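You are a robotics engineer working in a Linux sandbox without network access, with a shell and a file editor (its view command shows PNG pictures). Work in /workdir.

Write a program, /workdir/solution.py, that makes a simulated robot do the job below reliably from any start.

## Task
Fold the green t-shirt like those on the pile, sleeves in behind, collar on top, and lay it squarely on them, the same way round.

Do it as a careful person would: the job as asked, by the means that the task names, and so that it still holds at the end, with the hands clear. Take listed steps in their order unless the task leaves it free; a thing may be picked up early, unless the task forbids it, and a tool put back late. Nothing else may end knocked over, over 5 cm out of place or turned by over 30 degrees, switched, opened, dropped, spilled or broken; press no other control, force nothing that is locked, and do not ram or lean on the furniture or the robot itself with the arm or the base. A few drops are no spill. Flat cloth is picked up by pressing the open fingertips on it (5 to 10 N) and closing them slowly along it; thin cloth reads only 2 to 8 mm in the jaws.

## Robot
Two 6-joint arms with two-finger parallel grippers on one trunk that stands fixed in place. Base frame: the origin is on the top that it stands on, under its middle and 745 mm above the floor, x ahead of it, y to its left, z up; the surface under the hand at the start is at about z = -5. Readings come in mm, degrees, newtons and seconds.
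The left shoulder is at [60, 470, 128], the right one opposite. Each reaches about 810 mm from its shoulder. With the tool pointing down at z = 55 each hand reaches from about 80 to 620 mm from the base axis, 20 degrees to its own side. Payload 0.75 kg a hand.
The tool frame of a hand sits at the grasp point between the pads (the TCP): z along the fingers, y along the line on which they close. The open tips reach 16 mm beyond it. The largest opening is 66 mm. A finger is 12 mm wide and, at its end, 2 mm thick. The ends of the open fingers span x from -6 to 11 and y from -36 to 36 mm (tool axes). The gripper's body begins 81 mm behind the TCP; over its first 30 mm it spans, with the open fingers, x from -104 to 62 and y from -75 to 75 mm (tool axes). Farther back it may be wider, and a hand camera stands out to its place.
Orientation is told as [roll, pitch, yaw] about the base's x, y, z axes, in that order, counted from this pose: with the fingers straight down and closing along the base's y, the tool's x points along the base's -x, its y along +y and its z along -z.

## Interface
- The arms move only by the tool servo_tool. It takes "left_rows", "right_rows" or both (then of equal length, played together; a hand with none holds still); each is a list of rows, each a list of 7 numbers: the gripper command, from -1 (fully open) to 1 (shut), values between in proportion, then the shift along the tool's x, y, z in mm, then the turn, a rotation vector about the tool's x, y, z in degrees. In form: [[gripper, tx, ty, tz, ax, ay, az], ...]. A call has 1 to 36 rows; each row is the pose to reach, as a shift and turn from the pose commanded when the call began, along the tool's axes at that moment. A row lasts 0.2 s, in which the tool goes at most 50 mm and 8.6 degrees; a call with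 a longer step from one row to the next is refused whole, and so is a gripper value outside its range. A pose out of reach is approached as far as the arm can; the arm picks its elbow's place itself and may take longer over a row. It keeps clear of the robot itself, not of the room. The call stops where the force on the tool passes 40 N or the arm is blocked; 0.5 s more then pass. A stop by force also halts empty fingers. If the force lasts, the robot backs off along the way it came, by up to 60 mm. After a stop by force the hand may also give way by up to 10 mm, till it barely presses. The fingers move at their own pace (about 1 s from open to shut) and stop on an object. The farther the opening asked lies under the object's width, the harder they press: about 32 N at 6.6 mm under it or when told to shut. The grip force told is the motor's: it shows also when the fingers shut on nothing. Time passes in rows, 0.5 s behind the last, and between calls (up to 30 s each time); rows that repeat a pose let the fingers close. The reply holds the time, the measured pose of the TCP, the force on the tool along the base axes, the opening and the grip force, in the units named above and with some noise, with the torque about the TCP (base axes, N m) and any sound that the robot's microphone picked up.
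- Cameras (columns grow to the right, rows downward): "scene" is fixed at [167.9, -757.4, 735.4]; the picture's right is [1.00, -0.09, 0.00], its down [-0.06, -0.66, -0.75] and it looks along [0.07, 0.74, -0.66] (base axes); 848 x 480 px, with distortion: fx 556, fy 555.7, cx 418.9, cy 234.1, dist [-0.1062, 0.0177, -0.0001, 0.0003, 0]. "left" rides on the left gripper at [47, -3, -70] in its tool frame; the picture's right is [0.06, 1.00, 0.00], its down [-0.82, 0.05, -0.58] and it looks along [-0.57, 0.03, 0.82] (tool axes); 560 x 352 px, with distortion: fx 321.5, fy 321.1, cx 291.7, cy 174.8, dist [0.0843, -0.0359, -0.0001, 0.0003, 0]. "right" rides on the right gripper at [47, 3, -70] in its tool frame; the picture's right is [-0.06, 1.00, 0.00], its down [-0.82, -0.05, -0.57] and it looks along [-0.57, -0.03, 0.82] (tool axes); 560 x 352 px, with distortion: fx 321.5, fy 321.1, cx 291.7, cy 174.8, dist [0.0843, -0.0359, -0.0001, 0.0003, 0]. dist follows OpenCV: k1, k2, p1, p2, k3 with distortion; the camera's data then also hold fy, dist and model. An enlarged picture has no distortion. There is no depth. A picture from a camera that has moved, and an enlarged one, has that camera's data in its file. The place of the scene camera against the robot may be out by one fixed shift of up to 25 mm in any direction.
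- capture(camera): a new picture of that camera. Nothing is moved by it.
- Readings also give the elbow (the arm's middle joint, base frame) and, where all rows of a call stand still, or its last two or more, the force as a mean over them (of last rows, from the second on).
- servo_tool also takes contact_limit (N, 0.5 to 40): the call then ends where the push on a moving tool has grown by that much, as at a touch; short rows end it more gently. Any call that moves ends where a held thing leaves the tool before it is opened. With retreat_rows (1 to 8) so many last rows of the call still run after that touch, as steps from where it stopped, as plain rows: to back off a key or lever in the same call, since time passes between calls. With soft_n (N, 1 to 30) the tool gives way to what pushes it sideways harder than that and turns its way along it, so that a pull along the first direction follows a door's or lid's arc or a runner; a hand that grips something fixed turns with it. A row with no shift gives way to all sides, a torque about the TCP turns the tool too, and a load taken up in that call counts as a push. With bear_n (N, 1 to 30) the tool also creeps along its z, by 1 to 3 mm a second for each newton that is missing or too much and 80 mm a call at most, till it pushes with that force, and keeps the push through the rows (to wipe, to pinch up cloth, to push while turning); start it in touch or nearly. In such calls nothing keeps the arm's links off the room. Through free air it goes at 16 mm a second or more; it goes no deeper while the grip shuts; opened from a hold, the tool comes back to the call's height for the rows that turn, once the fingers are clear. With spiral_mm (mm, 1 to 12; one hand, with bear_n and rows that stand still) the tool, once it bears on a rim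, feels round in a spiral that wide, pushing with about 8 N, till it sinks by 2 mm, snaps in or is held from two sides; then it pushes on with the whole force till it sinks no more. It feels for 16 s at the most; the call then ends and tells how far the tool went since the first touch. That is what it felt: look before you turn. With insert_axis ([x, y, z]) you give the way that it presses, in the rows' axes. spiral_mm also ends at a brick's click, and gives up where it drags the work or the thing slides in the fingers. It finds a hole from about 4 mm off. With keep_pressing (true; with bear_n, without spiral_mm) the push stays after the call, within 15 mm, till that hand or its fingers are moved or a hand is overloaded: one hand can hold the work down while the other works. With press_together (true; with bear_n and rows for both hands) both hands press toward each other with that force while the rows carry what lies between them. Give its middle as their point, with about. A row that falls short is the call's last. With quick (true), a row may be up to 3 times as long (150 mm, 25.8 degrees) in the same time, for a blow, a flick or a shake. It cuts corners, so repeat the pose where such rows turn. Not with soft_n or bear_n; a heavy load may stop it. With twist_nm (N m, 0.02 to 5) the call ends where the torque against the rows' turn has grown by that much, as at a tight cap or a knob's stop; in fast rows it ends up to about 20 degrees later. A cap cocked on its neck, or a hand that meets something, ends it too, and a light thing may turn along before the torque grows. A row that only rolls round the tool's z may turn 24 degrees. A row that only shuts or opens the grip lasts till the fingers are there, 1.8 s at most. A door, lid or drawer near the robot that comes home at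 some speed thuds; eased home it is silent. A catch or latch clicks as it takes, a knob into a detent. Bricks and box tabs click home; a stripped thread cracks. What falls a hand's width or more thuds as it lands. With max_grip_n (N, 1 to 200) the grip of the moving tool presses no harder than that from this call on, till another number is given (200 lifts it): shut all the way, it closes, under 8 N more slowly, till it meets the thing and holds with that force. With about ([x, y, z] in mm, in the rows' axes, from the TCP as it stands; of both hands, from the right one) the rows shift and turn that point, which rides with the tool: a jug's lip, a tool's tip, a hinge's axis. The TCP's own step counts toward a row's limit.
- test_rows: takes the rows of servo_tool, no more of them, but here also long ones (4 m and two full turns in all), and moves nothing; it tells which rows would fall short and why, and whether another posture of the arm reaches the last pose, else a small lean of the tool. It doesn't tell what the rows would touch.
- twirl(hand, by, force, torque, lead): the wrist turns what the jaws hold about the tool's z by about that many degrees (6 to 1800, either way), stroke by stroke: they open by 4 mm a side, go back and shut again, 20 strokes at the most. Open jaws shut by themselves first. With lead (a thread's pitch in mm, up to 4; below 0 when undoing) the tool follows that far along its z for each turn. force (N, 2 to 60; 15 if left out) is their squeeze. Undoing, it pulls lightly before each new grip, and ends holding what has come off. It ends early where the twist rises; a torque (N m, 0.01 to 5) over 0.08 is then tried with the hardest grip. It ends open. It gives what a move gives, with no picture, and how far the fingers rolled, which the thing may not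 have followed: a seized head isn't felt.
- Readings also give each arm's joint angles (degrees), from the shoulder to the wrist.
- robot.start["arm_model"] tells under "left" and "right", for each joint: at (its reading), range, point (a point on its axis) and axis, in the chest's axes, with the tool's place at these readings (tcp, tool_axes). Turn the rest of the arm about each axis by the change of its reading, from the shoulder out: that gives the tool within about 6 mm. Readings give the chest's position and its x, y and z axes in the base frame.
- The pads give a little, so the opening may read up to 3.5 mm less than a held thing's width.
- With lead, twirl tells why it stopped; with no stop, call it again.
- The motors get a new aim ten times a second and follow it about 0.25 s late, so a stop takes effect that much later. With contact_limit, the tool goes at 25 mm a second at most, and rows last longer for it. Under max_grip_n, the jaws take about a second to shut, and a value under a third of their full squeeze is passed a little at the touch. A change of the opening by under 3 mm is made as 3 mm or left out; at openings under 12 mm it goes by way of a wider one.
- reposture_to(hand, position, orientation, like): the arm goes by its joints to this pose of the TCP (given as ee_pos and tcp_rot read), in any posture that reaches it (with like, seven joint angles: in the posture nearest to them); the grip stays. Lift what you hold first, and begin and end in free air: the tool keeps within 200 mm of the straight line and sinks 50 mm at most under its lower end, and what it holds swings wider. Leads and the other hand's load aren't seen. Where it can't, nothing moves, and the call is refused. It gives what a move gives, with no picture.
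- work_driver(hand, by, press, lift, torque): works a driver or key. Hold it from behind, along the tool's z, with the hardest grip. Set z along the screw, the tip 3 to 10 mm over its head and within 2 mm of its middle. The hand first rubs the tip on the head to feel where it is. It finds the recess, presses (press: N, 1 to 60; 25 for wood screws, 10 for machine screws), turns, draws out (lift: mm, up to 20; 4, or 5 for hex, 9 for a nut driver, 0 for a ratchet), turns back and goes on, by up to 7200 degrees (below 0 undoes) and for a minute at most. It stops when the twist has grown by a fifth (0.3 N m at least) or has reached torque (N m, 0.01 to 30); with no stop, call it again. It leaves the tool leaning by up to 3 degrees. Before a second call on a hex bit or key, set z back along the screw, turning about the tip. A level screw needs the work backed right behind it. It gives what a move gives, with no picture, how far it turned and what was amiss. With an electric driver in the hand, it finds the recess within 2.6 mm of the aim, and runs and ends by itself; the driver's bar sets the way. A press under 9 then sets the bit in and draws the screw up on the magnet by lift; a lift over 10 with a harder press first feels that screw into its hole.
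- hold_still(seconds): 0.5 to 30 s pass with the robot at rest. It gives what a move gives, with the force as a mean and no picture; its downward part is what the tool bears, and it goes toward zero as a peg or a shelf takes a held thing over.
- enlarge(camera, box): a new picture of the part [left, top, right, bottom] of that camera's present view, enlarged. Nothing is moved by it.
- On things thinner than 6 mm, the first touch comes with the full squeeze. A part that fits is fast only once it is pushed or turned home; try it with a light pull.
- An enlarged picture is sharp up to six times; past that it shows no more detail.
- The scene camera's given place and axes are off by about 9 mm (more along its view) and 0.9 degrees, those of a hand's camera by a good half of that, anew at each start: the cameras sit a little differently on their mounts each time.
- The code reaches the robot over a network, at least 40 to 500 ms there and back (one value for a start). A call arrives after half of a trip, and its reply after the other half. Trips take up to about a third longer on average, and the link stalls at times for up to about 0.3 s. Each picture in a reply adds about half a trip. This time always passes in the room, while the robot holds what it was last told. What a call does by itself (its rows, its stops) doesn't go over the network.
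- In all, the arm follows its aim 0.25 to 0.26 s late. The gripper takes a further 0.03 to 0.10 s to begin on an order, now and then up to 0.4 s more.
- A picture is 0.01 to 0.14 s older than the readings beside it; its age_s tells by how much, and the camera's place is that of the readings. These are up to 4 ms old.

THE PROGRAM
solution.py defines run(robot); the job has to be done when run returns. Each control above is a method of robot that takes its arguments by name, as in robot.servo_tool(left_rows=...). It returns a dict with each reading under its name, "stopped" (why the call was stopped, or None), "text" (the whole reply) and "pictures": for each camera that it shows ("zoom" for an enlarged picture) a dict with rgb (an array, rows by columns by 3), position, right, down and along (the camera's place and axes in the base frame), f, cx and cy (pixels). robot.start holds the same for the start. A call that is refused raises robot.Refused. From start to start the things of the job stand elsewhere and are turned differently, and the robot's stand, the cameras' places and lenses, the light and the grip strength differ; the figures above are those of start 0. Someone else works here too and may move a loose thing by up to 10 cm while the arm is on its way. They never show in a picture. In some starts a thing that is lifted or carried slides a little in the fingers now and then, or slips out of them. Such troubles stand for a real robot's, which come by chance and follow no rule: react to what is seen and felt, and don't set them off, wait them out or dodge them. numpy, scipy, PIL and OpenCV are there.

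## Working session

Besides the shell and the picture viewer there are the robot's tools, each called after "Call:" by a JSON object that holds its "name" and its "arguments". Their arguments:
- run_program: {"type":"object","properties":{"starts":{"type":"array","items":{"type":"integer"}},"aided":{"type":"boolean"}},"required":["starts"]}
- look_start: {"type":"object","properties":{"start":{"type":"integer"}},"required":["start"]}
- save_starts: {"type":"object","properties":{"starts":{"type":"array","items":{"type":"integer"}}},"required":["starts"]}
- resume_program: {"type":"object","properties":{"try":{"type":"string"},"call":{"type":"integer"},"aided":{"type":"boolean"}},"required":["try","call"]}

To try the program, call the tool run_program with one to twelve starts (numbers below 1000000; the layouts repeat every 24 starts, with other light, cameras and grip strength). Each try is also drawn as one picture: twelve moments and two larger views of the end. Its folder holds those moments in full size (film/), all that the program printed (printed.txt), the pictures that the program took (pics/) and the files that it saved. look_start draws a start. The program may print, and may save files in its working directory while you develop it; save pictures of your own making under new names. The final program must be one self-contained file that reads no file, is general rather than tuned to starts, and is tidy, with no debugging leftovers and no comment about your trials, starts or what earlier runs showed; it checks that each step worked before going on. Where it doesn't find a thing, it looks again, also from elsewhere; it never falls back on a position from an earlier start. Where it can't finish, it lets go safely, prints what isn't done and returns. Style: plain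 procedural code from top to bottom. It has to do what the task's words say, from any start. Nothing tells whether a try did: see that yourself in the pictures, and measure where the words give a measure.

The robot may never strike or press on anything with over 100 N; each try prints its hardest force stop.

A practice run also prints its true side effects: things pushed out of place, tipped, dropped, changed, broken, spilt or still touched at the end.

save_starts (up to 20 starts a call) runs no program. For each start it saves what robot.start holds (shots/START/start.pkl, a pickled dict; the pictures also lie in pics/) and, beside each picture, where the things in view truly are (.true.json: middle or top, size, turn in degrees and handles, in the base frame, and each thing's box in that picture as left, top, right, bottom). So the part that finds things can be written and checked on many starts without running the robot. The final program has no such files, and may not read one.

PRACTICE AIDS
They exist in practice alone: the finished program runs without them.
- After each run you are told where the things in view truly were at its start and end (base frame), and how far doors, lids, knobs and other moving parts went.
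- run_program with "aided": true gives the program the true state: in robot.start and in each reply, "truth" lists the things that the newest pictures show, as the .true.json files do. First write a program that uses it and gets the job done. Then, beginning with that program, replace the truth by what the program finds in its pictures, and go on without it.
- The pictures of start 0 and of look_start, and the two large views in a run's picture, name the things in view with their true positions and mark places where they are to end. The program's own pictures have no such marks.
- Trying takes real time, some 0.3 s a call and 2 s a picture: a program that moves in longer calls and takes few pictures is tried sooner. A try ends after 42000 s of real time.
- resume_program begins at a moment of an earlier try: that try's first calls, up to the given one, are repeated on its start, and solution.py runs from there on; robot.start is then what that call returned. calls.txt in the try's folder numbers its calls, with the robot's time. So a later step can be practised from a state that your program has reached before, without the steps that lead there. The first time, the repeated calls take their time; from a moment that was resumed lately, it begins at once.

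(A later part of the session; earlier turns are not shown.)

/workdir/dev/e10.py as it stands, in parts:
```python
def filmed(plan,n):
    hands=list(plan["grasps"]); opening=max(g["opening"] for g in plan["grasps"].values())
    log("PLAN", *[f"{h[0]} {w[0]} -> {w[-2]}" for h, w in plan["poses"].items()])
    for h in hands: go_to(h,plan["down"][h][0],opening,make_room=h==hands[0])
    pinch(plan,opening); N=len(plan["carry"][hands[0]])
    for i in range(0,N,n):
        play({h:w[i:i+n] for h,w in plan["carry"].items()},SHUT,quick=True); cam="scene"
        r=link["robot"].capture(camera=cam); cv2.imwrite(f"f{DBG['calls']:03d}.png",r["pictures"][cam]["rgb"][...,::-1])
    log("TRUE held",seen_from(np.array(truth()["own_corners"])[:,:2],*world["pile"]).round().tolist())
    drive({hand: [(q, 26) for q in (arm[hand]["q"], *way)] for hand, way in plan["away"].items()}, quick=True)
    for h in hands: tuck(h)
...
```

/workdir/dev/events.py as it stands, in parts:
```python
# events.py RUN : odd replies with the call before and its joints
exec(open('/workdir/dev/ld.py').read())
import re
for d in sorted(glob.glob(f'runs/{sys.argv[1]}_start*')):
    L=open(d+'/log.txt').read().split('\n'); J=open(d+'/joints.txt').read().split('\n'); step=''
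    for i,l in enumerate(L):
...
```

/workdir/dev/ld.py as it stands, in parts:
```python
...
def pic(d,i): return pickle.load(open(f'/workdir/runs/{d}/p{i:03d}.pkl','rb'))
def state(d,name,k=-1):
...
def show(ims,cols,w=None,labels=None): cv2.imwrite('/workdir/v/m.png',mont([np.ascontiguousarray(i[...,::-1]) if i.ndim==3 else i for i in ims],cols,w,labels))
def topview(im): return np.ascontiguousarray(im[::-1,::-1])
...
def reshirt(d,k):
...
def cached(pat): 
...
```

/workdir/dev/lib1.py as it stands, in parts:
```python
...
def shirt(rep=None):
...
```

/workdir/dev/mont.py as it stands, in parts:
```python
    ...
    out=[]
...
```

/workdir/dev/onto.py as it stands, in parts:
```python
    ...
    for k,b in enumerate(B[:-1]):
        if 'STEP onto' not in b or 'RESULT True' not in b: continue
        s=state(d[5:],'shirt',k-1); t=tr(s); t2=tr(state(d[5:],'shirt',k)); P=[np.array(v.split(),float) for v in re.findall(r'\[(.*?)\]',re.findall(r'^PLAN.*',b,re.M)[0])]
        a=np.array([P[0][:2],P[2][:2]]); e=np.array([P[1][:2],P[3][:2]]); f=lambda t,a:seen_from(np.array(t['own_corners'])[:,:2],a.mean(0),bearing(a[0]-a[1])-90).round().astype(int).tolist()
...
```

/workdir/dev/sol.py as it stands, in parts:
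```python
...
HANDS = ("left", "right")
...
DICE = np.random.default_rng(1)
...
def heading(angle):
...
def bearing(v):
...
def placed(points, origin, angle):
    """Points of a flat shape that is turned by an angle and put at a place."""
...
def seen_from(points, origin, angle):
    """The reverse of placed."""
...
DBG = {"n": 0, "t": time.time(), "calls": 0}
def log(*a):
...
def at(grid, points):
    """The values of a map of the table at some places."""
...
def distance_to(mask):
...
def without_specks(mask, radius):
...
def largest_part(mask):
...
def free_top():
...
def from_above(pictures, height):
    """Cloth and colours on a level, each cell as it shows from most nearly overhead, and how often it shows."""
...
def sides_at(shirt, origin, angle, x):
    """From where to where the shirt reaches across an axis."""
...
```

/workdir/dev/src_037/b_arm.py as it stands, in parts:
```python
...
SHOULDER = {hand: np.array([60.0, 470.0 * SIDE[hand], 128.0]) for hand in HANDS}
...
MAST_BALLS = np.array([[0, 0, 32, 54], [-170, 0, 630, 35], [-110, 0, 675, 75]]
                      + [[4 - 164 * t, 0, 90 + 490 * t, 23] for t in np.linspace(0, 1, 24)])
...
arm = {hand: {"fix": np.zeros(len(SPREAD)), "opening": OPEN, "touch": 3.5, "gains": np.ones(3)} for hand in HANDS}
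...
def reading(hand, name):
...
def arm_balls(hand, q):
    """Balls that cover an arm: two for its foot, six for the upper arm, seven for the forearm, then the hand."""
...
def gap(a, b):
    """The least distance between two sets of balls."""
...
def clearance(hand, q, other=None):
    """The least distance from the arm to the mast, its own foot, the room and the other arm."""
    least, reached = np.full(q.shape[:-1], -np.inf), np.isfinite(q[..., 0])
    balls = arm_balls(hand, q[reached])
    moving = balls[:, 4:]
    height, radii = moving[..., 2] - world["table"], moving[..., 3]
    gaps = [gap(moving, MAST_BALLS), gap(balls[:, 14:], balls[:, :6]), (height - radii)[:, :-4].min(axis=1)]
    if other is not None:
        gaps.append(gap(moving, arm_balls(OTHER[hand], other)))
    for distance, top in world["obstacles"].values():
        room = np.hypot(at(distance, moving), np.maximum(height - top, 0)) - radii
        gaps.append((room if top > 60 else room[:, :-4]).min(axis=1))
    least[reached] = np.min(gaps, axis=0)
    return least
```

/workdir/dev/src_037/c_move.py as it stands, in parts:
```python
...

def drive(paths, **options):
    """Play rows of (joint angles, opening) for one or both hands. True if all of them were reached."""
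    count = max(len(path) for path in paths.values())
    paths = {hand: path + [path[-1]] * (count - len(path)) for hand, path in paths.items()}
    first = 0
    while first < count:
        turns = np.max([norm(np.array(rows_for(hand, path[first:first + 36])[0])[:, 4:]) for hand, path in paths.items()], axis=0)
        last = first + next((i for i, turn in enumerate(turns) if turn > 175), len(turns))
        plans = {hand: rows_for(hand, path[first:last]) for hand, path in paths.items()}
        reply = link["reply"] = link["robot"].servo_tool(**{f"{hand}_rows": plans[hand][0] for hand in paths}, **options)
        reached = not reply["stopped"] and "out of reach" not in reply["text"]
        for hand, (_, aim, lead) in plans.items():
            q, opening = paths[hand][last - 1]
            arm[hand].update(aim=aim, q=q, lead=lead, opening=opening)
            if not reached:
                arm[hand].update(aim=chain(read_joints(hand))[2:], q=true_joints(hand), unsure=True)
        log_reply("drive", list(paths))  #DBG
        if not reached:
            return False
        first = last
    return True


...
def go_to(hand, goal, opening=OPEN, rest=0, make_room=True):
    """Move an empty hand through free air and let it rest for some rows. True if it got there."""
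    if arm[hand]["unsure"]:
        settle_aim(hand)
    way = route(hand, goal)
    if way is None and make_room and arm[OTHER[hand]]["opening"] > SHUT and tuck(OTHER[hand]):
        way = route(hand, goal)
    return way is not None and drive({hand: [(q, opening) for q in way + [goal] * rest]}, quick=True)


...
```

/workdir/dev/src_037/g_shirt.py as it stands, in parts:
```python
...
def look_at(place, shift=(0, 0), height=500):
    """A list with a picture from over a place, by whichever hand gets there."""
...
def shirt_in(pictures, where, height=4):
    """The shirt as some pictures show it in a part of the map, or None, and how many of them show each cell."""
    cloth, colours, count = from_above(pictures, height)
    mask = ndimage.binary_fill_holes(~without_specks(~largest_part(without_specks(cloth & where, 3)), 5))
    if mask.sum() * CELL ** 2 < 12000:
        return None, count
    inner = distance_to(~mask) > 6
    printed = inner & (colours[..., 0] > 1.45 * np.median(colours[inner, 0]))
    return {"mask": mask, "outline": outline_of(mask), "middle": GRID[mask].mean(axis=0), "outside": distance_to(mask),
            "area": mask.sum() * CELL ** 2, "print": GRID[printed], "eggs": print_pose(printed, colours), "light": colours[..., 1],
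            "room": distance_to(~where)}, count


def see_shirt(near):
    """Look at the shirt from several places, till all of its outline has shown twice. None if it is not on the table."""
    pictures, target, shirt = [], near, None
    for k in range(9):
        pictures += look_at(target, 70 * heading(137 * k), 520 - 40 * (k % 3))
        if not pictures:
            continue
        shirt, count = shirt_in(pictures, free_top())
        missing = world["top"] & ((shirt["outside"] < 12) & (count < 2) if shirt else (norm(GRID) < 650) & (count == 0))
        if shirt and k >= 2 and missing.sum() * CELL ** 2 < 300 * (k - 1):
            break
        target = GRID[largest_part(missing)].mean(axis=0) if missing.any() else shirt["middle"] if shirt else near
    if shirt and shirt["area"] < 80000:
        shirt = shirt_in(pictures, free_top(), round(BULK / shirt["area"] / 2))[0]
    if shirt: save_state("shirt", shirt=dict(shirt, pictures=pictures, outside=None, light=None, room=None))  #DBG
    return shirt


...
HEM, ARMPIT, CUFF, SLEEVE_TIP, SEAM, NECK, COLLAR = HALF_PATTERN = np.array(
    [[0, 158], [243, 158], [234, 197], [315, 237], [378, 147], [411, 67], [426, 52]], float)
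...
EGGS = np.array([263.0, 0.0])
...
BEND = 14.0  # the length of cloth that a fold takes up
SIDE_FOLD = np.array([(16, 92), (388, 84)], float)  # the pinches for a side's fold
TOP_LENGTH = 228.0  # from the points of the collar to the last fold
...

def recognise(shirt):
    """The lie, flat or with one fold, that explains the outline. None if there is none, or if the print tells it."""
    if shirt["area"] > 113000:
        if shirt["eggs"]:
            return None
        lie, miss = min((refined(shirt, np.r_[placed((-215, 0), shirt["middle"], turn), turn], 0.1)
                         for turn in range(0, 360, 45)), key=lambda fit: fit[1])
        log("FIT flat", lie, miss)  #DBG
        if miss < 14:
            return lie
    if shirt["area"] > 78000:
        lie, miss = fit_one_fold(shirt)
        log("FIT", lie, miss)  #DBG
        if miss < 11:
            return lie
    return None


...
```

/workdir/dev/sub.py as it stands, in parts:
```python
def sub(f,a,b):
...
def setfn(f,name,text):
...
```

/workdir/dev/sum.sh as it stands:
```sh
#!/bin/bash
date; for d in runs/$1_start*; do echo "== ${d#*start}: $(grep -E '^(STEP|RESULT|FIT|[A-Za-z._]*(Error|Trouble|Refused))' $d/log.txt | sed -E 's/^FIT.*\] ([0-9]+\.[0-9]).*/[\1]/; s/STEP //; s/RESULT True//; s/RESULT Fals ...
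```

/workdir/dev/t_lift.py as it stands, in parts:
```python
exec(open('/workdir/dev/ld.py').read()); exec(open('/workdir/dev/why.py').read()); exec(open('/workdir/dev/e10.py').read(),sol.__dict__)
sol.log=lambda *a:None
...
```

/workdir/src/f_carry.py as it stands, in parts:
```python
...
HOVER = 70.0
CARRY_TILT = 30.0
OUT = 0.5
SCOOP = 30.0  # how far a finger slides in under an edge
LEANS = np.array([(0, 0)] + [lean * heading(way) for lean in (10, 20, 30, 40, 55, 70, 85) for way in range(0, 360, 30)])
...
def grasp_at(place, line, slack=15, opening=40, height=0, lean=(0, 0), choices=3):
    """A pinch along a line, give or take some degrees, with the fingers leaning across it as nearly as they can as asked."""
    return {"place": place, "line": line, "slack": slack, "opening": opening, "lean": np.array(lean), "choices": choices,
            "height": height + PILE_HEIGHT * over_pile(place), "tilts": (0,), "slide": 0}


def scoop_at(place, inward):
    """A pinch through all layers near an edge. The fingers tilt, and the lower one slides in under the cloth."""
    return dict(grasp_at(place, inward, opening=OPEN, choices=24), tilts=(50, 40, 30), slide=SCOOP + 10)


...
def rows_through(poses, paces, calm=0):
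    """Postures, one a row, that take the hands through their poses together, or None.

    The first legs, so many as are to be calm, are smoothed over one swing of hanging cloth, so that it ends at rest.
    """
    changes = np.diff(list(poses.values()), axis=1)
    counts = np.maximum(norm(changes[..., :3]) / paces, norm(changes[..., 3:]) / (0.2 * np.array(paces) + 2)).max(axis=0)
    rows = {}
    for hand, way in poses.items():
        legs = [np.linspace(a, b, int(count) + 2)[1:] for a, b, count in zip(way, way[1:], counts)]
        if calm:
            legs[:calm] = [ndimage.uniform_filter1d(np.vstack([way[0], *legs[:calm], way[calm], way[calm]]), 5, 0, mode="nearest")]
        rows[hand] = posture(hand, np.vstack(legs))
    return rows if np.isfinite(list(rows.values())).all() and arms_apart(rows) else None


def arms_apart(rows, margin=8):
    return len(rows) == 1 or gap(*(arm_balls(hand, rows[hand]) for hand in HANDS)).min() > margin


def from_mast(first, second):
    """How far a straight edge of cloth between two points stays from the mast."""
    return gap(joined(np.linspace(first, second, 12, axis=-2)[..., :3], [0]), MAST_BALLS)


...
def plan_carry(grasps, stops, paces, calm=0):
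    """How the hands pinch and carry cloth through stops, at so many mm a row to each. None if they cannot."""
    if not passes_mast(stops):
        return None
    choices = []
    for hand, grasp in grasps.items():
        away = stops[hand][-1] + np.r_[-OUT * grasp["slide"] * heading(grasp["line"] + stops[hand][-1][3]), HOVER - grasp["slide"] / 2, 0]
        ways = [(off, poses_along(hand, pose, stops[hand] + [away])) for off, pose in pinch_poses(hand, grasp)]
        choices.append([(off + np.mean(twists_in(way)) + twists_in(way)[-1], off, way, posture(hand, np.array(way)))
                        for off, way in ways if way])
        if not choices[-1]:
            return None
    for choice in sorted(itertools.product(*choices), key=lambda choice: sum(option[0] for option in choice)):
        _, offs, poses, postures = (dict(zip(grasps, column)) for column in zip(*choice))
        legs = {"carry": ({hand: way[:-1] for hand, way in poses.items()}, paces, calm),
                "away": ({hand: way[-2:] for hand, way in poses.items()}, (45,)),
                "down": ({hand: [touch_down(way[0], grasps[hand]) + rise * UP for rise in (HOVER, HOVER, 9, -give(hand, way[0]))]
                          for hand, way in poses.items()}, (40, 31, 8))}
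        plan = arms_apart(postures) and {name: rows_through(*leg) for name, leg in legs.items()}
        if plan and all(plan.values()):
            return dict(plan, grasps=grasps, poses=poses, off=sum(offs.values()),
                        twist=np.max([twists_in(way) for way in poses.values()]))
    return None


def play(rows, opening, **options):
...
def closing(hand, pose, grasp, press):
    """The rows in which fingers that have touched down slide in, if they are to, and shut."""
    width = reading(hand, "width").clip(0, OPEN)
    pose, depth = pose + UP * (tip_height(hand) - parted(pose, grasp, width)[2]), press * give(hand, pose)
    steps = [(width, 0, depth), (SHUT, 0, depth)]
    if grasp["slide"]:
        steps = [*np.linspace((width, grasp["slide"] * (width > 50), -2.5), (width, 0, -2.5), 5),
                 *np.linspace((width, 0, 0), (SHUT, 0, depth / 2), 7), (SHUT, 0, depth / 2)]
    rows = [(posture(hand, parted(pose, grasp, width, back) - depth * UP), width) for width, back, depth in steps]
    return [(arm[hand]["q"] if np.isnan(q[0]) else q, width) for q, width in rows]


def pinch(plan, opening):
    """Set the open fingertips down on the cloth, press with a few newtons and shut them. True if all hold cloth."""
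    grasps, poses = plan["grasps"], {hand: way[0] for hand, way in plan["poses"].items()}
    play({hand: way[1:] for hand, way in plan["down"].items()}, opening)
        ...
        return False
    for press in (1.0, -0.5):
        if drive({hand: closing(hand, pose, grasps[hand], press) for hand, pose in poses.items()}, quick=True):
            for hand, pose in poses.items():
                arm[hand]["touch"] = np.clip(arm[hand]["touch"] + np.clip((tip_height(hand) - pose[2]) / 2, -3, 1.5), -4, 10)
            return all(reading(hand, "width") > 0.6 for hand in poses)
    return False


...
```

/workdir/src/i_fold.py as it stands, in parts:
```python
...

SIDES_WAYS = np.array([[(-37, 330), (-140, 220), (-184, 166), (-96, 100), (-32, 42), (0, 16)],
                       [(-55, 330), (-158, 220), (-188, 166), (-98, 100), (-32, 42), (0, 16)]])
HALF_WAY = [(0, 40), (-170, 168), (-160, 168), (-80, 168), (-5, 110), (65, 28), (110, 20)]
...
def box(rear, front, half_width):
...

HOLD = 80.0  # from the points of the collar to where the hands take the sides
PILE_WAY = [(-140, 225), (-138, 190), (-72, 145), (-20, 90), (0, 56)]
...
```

View /workdir/v/m.png

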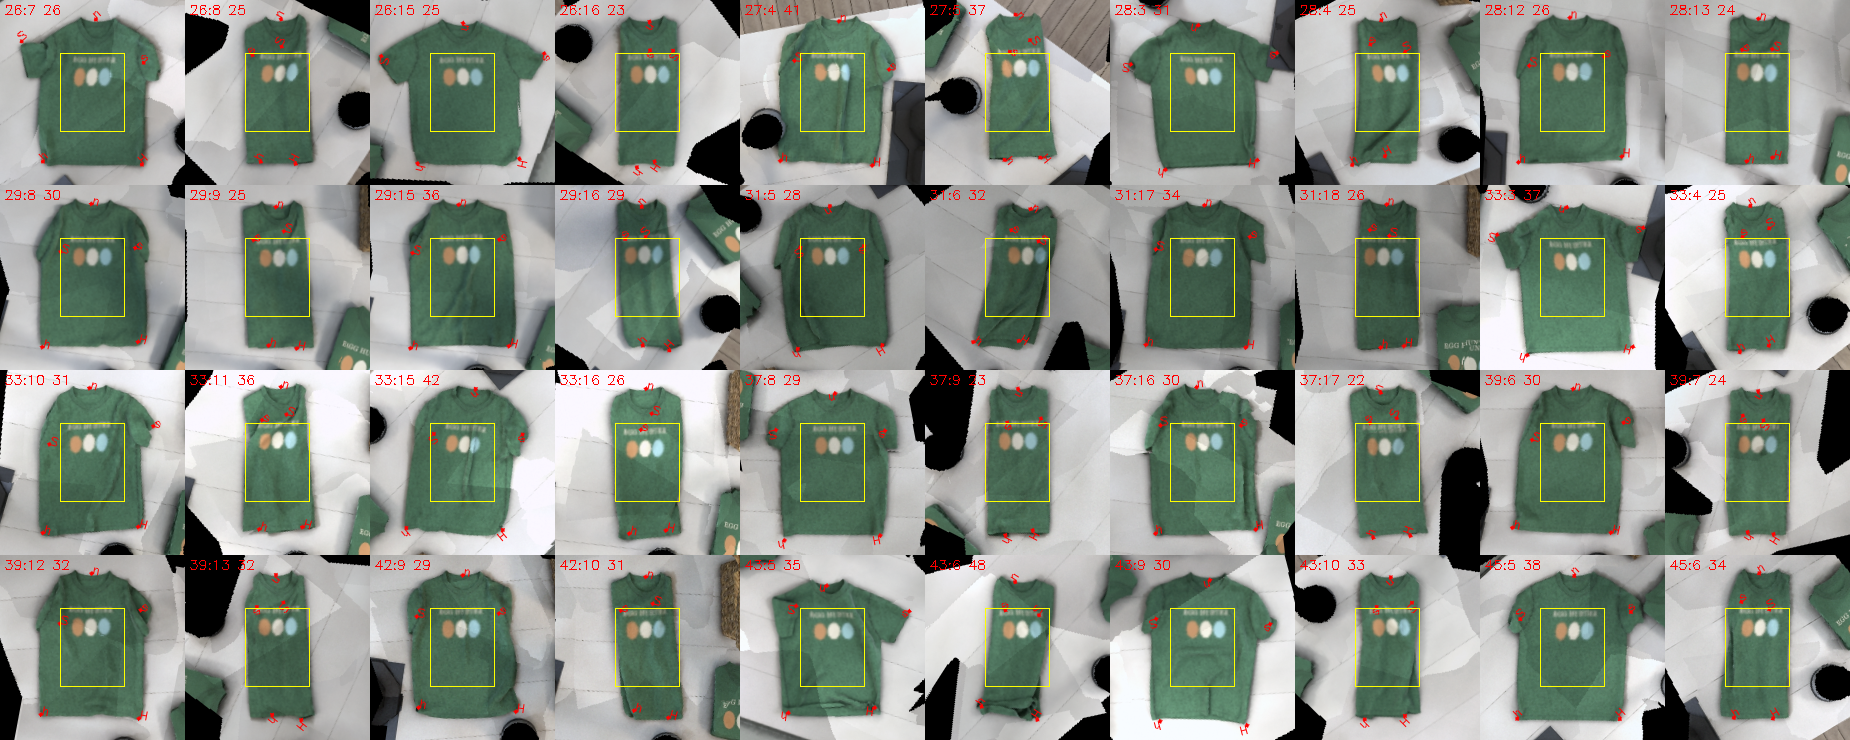

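```bash
cd /workdir; export OMP_NUM_THREADS=1; cat > dev/strips.py <<'E'
# strips.py RUN : near/far edge of each strip (from the hands' end line), at hem and shoulder; then flare of half fold with its leans
exec(open('/workdir/dev/ld.py').read())
import re
sol.log=lambda *a:None
for d in sorted(glob.glob(f'runs/{sys.argv[1]}_start*')):
    B=open(d+'/log.txt').read().split('\nSTATE')
    pl=lambda b:[np.array(v.split(),float) for v in re.findall(r'\[(.*?)\]',re.findall(r'^PLAN.*',b,re.M)[0])]
    for k,b in enumerate(B[:-1]):
        if 'STEP sidesin' not in b or 'RESULT True' not in b: continue
        s0=state(d[5:],'shirt',k-1)['shirt']; s=state(d[5:],'shirt',k)['shirt']; P=pl(b)
        o,a=P[1][:2],bearing(P[3][:2]-P[1][:2]); sg=np.sign(seen_from(s['middle'],o,a)[1]); e=[np.sort(sg*sides_at(s,o,a,x)).round().astype(int).tolist() for x in (30,200,330)]
        ln=lambda p,a:(seen_from(p[4:],0,a)*[1,sg]).round().astype(int).tolist(); a0=bearing(P[2][:2]-P[0][:2])
        out=f"{d[-2:]}:{k} flat {[round(np.ptp(sides_at(s0,*s0['eggs'],x))) for x in (-230,-90)]} edges {e} egg {round(sg*seen_from(s['eggs'][0],o,a)[1]) if s['eggs'] else 0} lean {ln(P[0],a0)}{ln(P[1],a)} {ln(P[2],a0)}{ln(P[3],a)}"
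        if k+2<len(B) and 'STEP inhalf' in B[k+1]:
            p=state(d[5:],'shirt',k+1)['shirt']; Q=pl(B[k+1]); w=lambda s:np.ptp(sides_at(s,*s['eggs'],85)) if s['eggs'] else 0
            out+=f" flare {round(w(p)-w(s))} grip {[float(v) for v in dict(re.findall(r'play t=\S+ (.) .* w (\S+)',B[k+1].split('RESULT')[0])).values()]} {[ln(q,a)[1] for q in Q]}"
        print(out.replace(', ',','))
E
python3 dev/strips.py 037; python3 dev/strips.py 033 | cut -c1-70,110-
```

```text
26:8 flat [296,308] edges [[-16,172],[-13,168],[-11,164]] egg 68 lean [0,0][0,0] [0,0][0,0] flare 33 grip [4.0,5.3] [20,20,-30,-30]
26:16 flat [300,317] edges [[-9,153],[-7,156],[-8,154]] egg 80 lean [-10,0][-10,0] [0,0][0,0] flare 28 grip [7.3,6.9] [-30,-30,30,30]
27:5 flat [290,302] edges [[-10,174],[3,165],[-5,155]] egg 86 lean [0,0][0,0] [30,-1][30,-1] flare 37 grip [7.0,4.9] [-40,-40,0,5]
28:4 flat [277,301] edges [[-10,173],[1,173],[-5,166]] egg 87 lean [0,0][0,0] [0,0][0,-20] flare 37 grip [2.8,3.1] [-20,-20,30,30]
28:13 flat [309,309] edges [[-10,170],[-10,162],[-10,156]] egg 79 lean [0,0][0,0] [0,0][0,0] flare 26 grip [7.0,6.7] [30,30,-20,-20]
29:9 flat [309,303] edges [[-14,174],[-15,163],[-16,159]] egg 66 lean [0,0][0,0] [0,0][0,-10] flare 15 grip [7.1,3.8] [30,30,-30,-30]
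29:16 flat [301,304] edges [[-17,139],[-9,141],[-7,126]] egg 65 lean [0,0][0,0] [39,10][39,10]
31:6 flat [296,299] edges [[-10,158],[-2,162],[-12,164]] egg 91 lean [-10,0][-10,-10] [0,0][0,0] flare 15 grip [4.2,6.7] [-30,-30,30,30]
31:18 flat [299,302] edges [[-17,160],[-11,153],[-17,144]] egg 81 lean [0,0][0,0] [10,0][15,-9] flare 36 grip [6.3,5.0] [30,30,-30,-30]
33:4 flat [305,309] edges [[-9,161],[0,168],[-7,164]] egg 78 lean [0,0][0,0] [0,0][0,-20] flare 39 grip [7.3,4.0] [-20,-20,30,30]
33:11 flat [305,299] edges [[-14,194],[-8,176],[-5,172]] egg 82 lean [0,0][0,0] [0,0][0,0]
33:16 flat [290,299] edges [[-12,169],[-19,180],[-25,182]] egg 70 lean [-10,0][-10,-10] [0,0][0,0]
37:9 flat [293,312] edges [[-15,165],[-13,159],[-7,159]] egg 72 lean [-10,0][-10,0] [0,0][0,0] flare 26 grip [3.1,5.1] [-30,-30,20,20]
37:17 flat [305,303] edges [[-15,180],[-12,173],[-18,172]] egg 85 lean [0,0][0,0] [0,0][0,0] flare 35 grip [5.5,5.9] [20,20,-30,-30]
39:7 flat [306,304] edges [[-14,154],[-14,156],[-15,157]] egg 75 lean [0,0][-5,-9] [0,0][0,0] flare 28 grip [3.5,6.8] [30,30,-30,-30]
39:13 flat [303,303] edges [[-9,174],[-8,167],[-8,165]] egg 78 lean [0,0][-9,-5] [0,0][0,0] flare 28 grip [5.5,5.8] [30,30,-30,-30]
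42:10 flat [299,308] edges [[-9,164],[-11,156],[-16,160]] egg 74 lean [0,0][0,0] [0,0][10,-18] flare 34 grip [4.5,4.5] [30,30,-30,-30]
43:6 flat [282,289] edges [[-3,161],[-2,155],[-13,162]] egg 83 lean [-39,-9][-39,-10] [0,0][0,0] flare 62 grip [6.3,3.3] [-40,-40,30,30]
43:10 flat [286,300] edges [[-9,176],[3,152],[-9,158]] egg 86 lean [0,0][0,0] [0,0][0,0] flare 49 grip [4.3,6.6] [-30,-30,30,30]
45:6 flat [301,315] edges [[-15,181],[-8,163],[-8,167]] egg 77 lean [0,0][0,0] [20,0][20,0] flare 40 grip [6.1,4.8] [20,20,-30,-30]
25:15 flat [294,299] edges [[-17,156],[-12,161],[-10,158]] egg 60 lean.2,4.5] [20,20,-30,-30]
30:11 flat [300,303] edges [[-6,185],[0,157],[-4,143]] egg 74 lean [0,,6.7] [30,30,-30,-30]
32:9 flat [314,318] edges [[-12,170],[-2,162],[-10,156]] egg 64 lean [p [5.1,4.9] [40,40,-30,-30]
34:15 flat [305,309] edges [[-11,148],[-13,146],[-14,140]] egg 62 lean2 grip [3.1,4.9] [20,20,-30,-30]
40:10 flat [307,313] edges [[-10,167],[-10,170],[-6,172]] egg 63 lean 
41:6 flat [296,301] edges [[-10,169],[-9,158],[-9,158]] egg 67 lean [-p [4.5,5.3] [-30,-30,30,30]
41:18 flat [302,308] edges [[-16,168],[-13,156],[-13,153]] egg 56 lean[7.3,6.4] [30,30,-30,-30]
44:8 flat [308,300] edges [[-12,155],[-12,171],[-14,176]] egg 58 lean 
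46:8 flat [287,292] edges [[-16,160],[10,148],[-13,141]] egg 81 lean [p [6.5,3.0] [-30,-30,30,30]
46:20 flat [294,306] edges [[-5,154],[-4,154],[-6,148]] egg 65 lean [- [6.5,4.9] [-30,-30,30,30]
```

```bash
cd /workdir; export OMP_NUM_THREADS=1; for s in 26 27 29 31 36 37 39; do grep -E '^(LENGTH|STEP)' runs/037_start$s/log.txt | sed -E 's/LENGTH ([0-9]+).*/\1/; s/STEP //; s/ True//; s/stretch/s/' | tr '\n' ' '; echo; done; python3 - <<'E'
import glob,re,collections
T=collections.Counter(); S=collections.Counter(); n=0
for d in glob.glob('/workdir/runs/037*'):
    t=open(d+'/log.txt').read(); n+=t.count('\nSTEP'); last=0
    for c,(tag,ts,r) in {m[0]:m[1:] for m in re.findall(r'^  #(\d+) (\S+) t=(\S+) .* real (\d+)',t,re.M)}.items():
        T[tag]+=int(r); S[tag]+=float(ts)-last; last=float(ts)
print({k:(round(T[k]/n),round(S[k]/n,1)) for k in T})
E
python3 dev/seq.py 037 26:1-5,37:1-5,31:10-14,29:17-19 9 205
```

```text
shake 389 s1 250 s1 283 s1 501 shake 475 s2 edge sidesin inhalf onto shake 366 s1 478 s2 again leftside sidesin inhalf onto 
shake 410 s1 453 s2 shoulders sidesin inhalf shake 439 s1 451 s2 shake 473 s2 shake 505 s2 again 
shake 423 s1 475 s2 shake 457 s2 hem hem shoulders sidesin inhalf onto shake 387 s1 486 s2 shoulders sidesin shake 425 s1 405 s1 404 s1 448 
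shake 442 s2 edge hem shoulders sidesin inhalf onto shake 266 s1 415 s1 476 s2 shake 447 s2 shake 483 s2 shoulders sidesin inhalf onto 
shake 354 s1 434 s1 459 s2 shake 484 s2 shake 480 s2 shake 468 s2 again shake 437 s1 478 s2 
shake 370 s1 433 s1 416 s1 491 shake 448 s2 shoulders hem sidesin inhalf onto shake 392 s1 460 s2 edge shoulders sidesin inhalf onto 
shake shake shake 303 s1 449 s2 shoulders sidesin inhalf shake 419 s1 469 s2 shoulders sidesin inhalf onto 
{'go_to': (102, 51.4), 'pinch': (112, 5.6), 'play': (133, 6.6), 'carry_out': (43, 2.4)}
```

View /workdir/v/m.png

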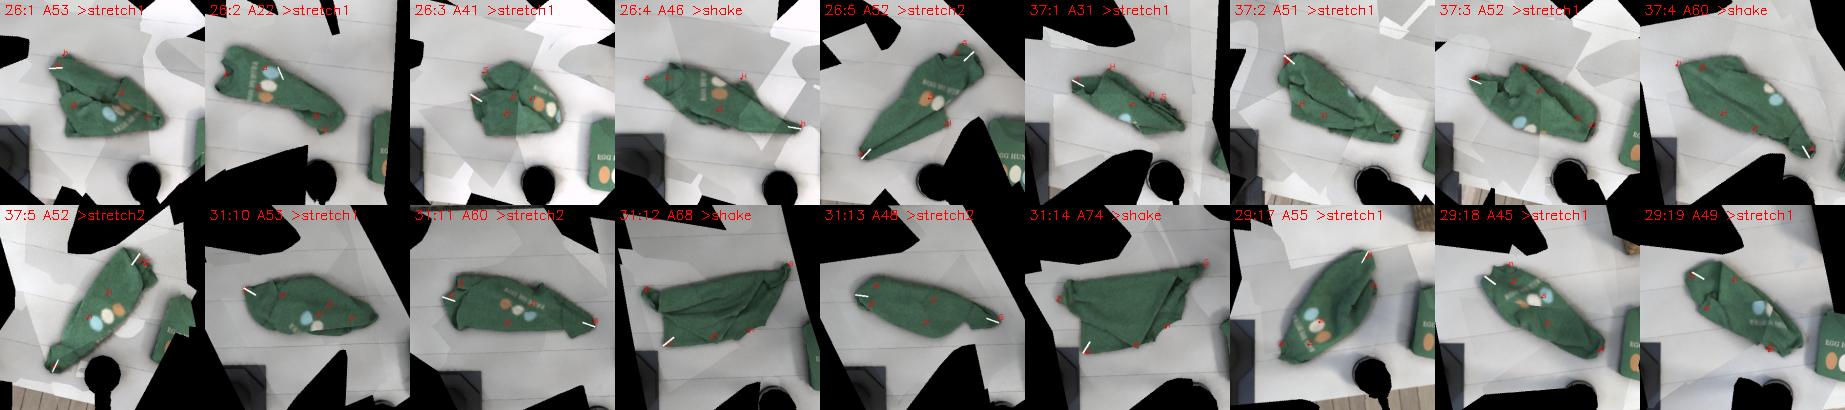

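```bash
cd /workdir; export OMP_NUM_THREADS=1; for s in 27 36; do grep -E '^(OPTION|STEP|CHORD)' runs/037_start$s/log.txt | sed -E 's/STEP /|/; s/ True//; s/stretch/s/; s/OPTION //; s/ +/ /g' | tr '\n' ' '; echo; done; python3 dev/seq.py 037 27:3-6,27:9,27:11,27:13-14,36:4,36:6,36:8,36:10-11,36:14 7 260
```

```text
|shake |s1 |s2 shoulders 1 [ 0. 79.6 -102.9 70. ] left side 1 None collar 1 None |shoulders CHORD 1 -258.37667771508313 140.040104866375 [-136.6 151.4] CHORD -1 -263.43398313348723 146.6581703668508 [-136.6 151.4] |sidesin |inhalf |shake |s1 |s2 |shake |s2 right side 1 None hem 1 None left side 1 None right side 1 None |shake |s2 shoulders 1 None right side 1 [ 0.5 4.6 -36.6 40. ] collar 1 [ 0. 9.3 -92.7 55. ] |again shoulders -1 None left side -1 None collar -1 [ 0. 8.8 -95.2 55. ] 
|shake |s1 |s1 |s2 shoulders 1 None right side 1 None collar 1 None shoulders 1 None right side 1 None collar 1 None shoulders -1 None right side -1 None collar -1 None |shake |s2 shoulders 1 None left side 1 None collar 1 None shoulders -1 None left side -1 None collar -1 None |shake |s2 shoulders -1 None right side -1 None collar -1 None shoulders 1 None right side 1 None collar 1 None |shake |s2 shoulders 1 None left side 1 None collar 1 None |again shoulders 1 None left side 1 None collar 1 None |shake |s1 |s2 shoulders 1 None left side 1 None collar 1 None 
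```

View /workdir/v/m.png

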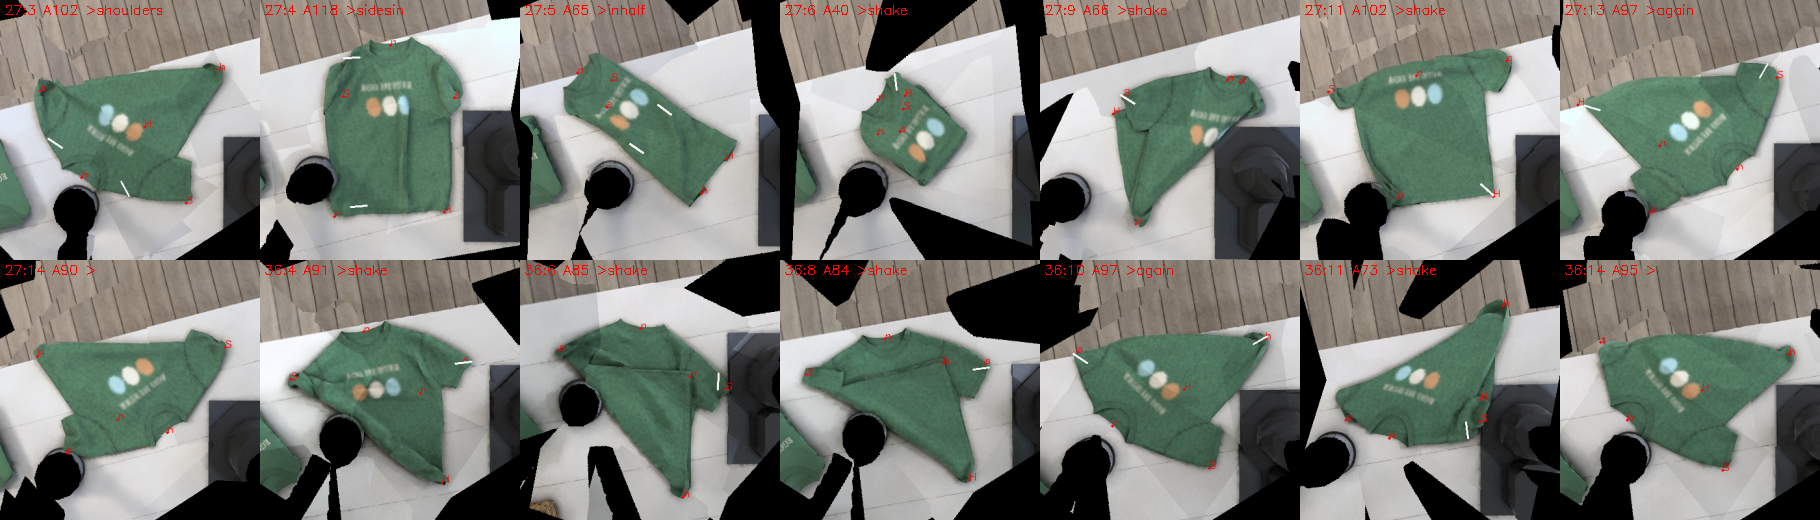

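```bash
cd /workdir; export OMP_NUM_THREADS=1; python3 - <<'E'
exec(open('dev/sub.py').read())
f='src/f_carry.py'
sub(f,'tilts=(50, 40, 30)','tilts=(42, 32)')
sub(f,'CARRY_TILT = 30.0\nOUT = 0.5\nSCOOP = 30.0','CARRY_TILT = 25.0\nSCOOP = 34.0'); sub(f,'-OUT * grasp','-0.5 * grasp')
sub(f,'''(width, 0, -2.5), 5),
                 *np.linspace((width, 0, 0),''','''(width, 10, -2.5), 5),
                 *np.linspace((width, 10, 0),''')
sub(f,'"tilts": (0,), "slide": 0}','"tilts": (0,), "slide": 0, "least": 0.6}')
sub(f,'slide=SCOOP + 10)','slide=SCOOP + 10, least=5.0)')
sub(f,'''all(reading(hand, "width") > 0.6 for hand in poses)''','''all(reading(hand, "width") > grasp["least"] for hand, grasp in grasps.items())''')
setfn(f,'arms_apart','''def arms_apart(rows, margin=8):
    """Whether two arms keep clear of each other and of the cloth that is stretched between their hands."""
    if len(rows) == 1:
        return True
    left, right = (arm_balls(hand, rows[hand]) for hand in HANDS)
    cloth = np.linspace(left[:, -1], right[:, -1], 12, axis=1)
    return gap(left, right).min() > margin and gap(cloth, np.hstack([left[:, 2:11], right[:, 2:11]])).min() > 0
''')
setfn(f,'play','''def play(rows, opening):
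    return drive({hand: [(q, opening) for q in way] for hand, way in rows.items()})
''')
s=open('/workdir/'+f).read().replace(', quick=True',''); open('/workdir/'+f,'w').write(s)
sub(f,'''drive({hand: [(q, 26) for q in (arm[hand]["q"], *way)] for hand, way in plan["away"].items()})''','''play({hand: [arm[hand]["q"], *way] for hand, way in plan["away"].items()}, 26)''')
f='src/c_move.py'
sub(f,'def drive(paths, **options)','def drive(paths)'); sub(f,'for hand in paths}, **options)','for hand in paths}, quick=True)'); sub(f,'rest]}, quick=True)','rest]})')
f='src/b_arm.py'
sub(f,'''    gaps = [gap(moving, MAST_BALLS),''','''    misread = SHOULDER[hand][1] * np.radians(arm[hand]["fix"][0]) / 2
    mast = MAST_BALLS + (misread, 0, 0, abs(misread))  # also where it seems to be by the arm's readings
    gaps = [gap(moving, mast),''')
f='src/g_shirt.py'
sub(f,'[(16, 92), (388, 84)]','[(16, 84), (388, 76)]')
sub(f,'''    mask = ndimage.binary_fill_holes(~without_specks(~largest_part(without_specks(cloth & where, 3)), 5))
''','''    cloth = without_specks(cloth & where, 3)
    main, rest = largest_part(cloth), without_specks(cloth & largest_part(distance_to(cloth) < 22), 20)
    parted_by_print = (rest & ~main).any()
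    mask = ndimage.binary_fill_holes(largest_part(~without_specks(~(main | rest), 25 if parted_by_print else 5)))
''')
sub(f,'''    pictures, target, shirt = [], near, None
    for k in range(9):
        pictures += look_at(target, 70 * heading(137 * k),''','''    pictures, target, shirt, first = [], near, None, DICE.uniform(0, 360)
    for k in range(9):
        pictures += look_at(target, 70 * heading(first + 137 * k),''')
sub(f,'def recognise(','''def lies_flat(shirt):
    """Whether the print shows and the cloth fills the shirt's body round it, as far as that is over the bare table."""
    if not shirt["eggs"]:
        return False
    body = placed(box(0, SEAM[0], HEM[1], 10) - EGGS, *shirt["eggs"])
    body = body[at(shirt["room"], body) > 4]
    DBG["flat"] = len(body), at(shirt["mask"], body).mean()  #DBG
    return at(shirt["mask"], body).mean() > 0.87


def recognise('''.replace('box(0, SEAM[0], HEM[1], 10)','np.mgrid[0:SEAM[0]:5, -HEM[1]:HEM[1]:5].T.reshape(-1, 2)'))
f='src/i_fold.py'
sub(f,'''[[(-37, 330), (-140, 220), (-184, 166), (-96, 100), (-32, 42), (0, 16)],
                       [(-55, 330), (-158, 220), (-188, 166), (-98, 100), (-32, 42), (0, 16)]]''','''[[(-28, 322), (-131, 210), (-174, 156), (-91, 94), (-30, 40), (0, 16)],
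                       [(-42, 322), (-145, 207), (-175, 153), (-91, 93), (-30, 40), (0, 16)]]''')
sub(f,'HOLD = 80.0','HOLD = 76.0')
s=open('/workdir/dev/e10.py').read().replace(', quick=True','').replace(',quick=True',''); open('/workdir/dev/e10.py','w').write(s)
E
dev/build.sh; python3 - <<'E'
exec(open('/workdir/dev/ld.py').read())
import re
print(reshirt('037_start26',2)['area'])
for c in cached('037*'):
    sh=c['shirt']
    if sh['eggs'] and sh['area']>75000:
        lies_flat(sh); s,k=c['name'][4:].split(':'); b=open(f'runs/037_start{s}/log.txt').read().split('\nSTATE')[int(k)+1]
        print(c['name'][4:],sh['area']//1000,round(DBG['flat'][1],2),*re.findall(r'^STEP (\S\S\S)',b,re.M),end=' | ')
E
```

```text
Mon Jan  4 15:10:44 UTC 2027
22944.0
26:7 131 0.94 sid | 26:8 75 0.57 inh | 26:14 88 0.64 lef | 26:15 139 0.96 sid | 27:3 102 0.93 sho | 27:4 118 0.93 sid | 27:11 102 0.95 sha | 27:13 97 0.99 aga | 27:14 90 0.93 | 28:3 129 0.93 sid | 28:11 102 0.65 sho | 28:12 125 0.96 sid | 29:7 123 0.88 sho | 29:8 118 0.9 sid | 29:14 96 0.61 sho | 29:15 119 0.92 sid | 31:4 114 0.84 sho | 31:5 120 0.92 sid | 31:16 100 0.74 sho | 31:17 124 0.93 sid | 33:3 136 0.95 sid | 33:9 96 0.66 sho | 33:10 122 0.91 sid | 33:11 77 0.58 sha | 33:14 92 0.62 sho | 33:15 121 0.9 sid | 33:16 82 0.59 | 36:4 91 0.69 sha | 36:10 97 0.93 aga | 36:14 95 0.89 | 37:6 83 0.57 sho | 37:7 111 0.85 hem | 37:8 132 0.96 sid | 37:15 124 0.81 sho | 37:16 124 0.94 sid | 37:17 80 0.58 inh | 39:5 88 0.57 sho | 39:6 124 0.92 sid | 39:11 92 0.6 sho | 39:12 121 0.93 sid | 42:3 82 0.62 rig | 42:4 124 0.87 sha | 42:6 101 0.76 lef | 42:7 111 0.81 edg | 42:8 111 0.87 sho | 42:9 119 0.91 sid | 43:5 117 0.88 sid | 43:9 127 0.94 sid | 43:16 114 0.83 sho | 43:17 110 0.83 col | 45:3 86 0.64 sho | 45:4 106 0.8 hem | 45:5 132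 0.95 sid | 45:6 75 0.59 inh | 
```

```bash
cd /workdir; export OMP_NUM_THREADS=1; python3 - <<'E'
exec(open('/workdir/dev/ld.py').read())
s=state('037_start26','shirt',2); P=[pic('037_start26',i) for i in s['shirt']['pictures']]; c,col,n=from_above(P,4); i,j=((s['shirt']['middle']+900)/2).astype(int)
cr=lambda a:cv2.resize(topview(a[i-130:i+130,j-130:j+130]),(352,352))
show([cr(col.astype(np.uint8)),cr(np.dstack([c,free_top(),s['shirt']['mask']]).astype(np.uint8)*255)]+[p['rgb'][:,104:456] for p in P[:2]],4,300)
E
```

```text
(no output)
```

View /workdir/v/m.png

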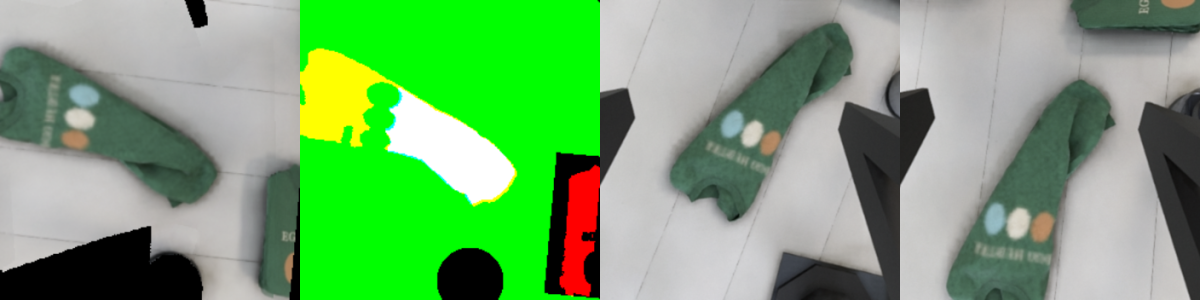

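```bash
cd /workdir; export OMP_NUM_THREADS=1; python3 - <<'E'
exec(open('/workdir/dev/ld.py').read())
s=state('037_start26','shirt',2); P=[pic('037_start26',i) for i in s['shirt']['pictures']]; c,col,n=from_above(P,4)
cloth = without_specks(c & free_top(), 3)
main, rest = largest_part(cloth), without_specks(cloth & largest_part(distance_to(cloth) < 22), 20)
print(cloth.sum(),main.sum(),rest.sum(),(rest&~main).sum(),largest_part(~without_specks(~(main|rest),25)).sum(),largest_part(~without_specks(~(main|rest),35)).sum())
E
```

```text
10059 5610 9361 3971 5736 10686
```

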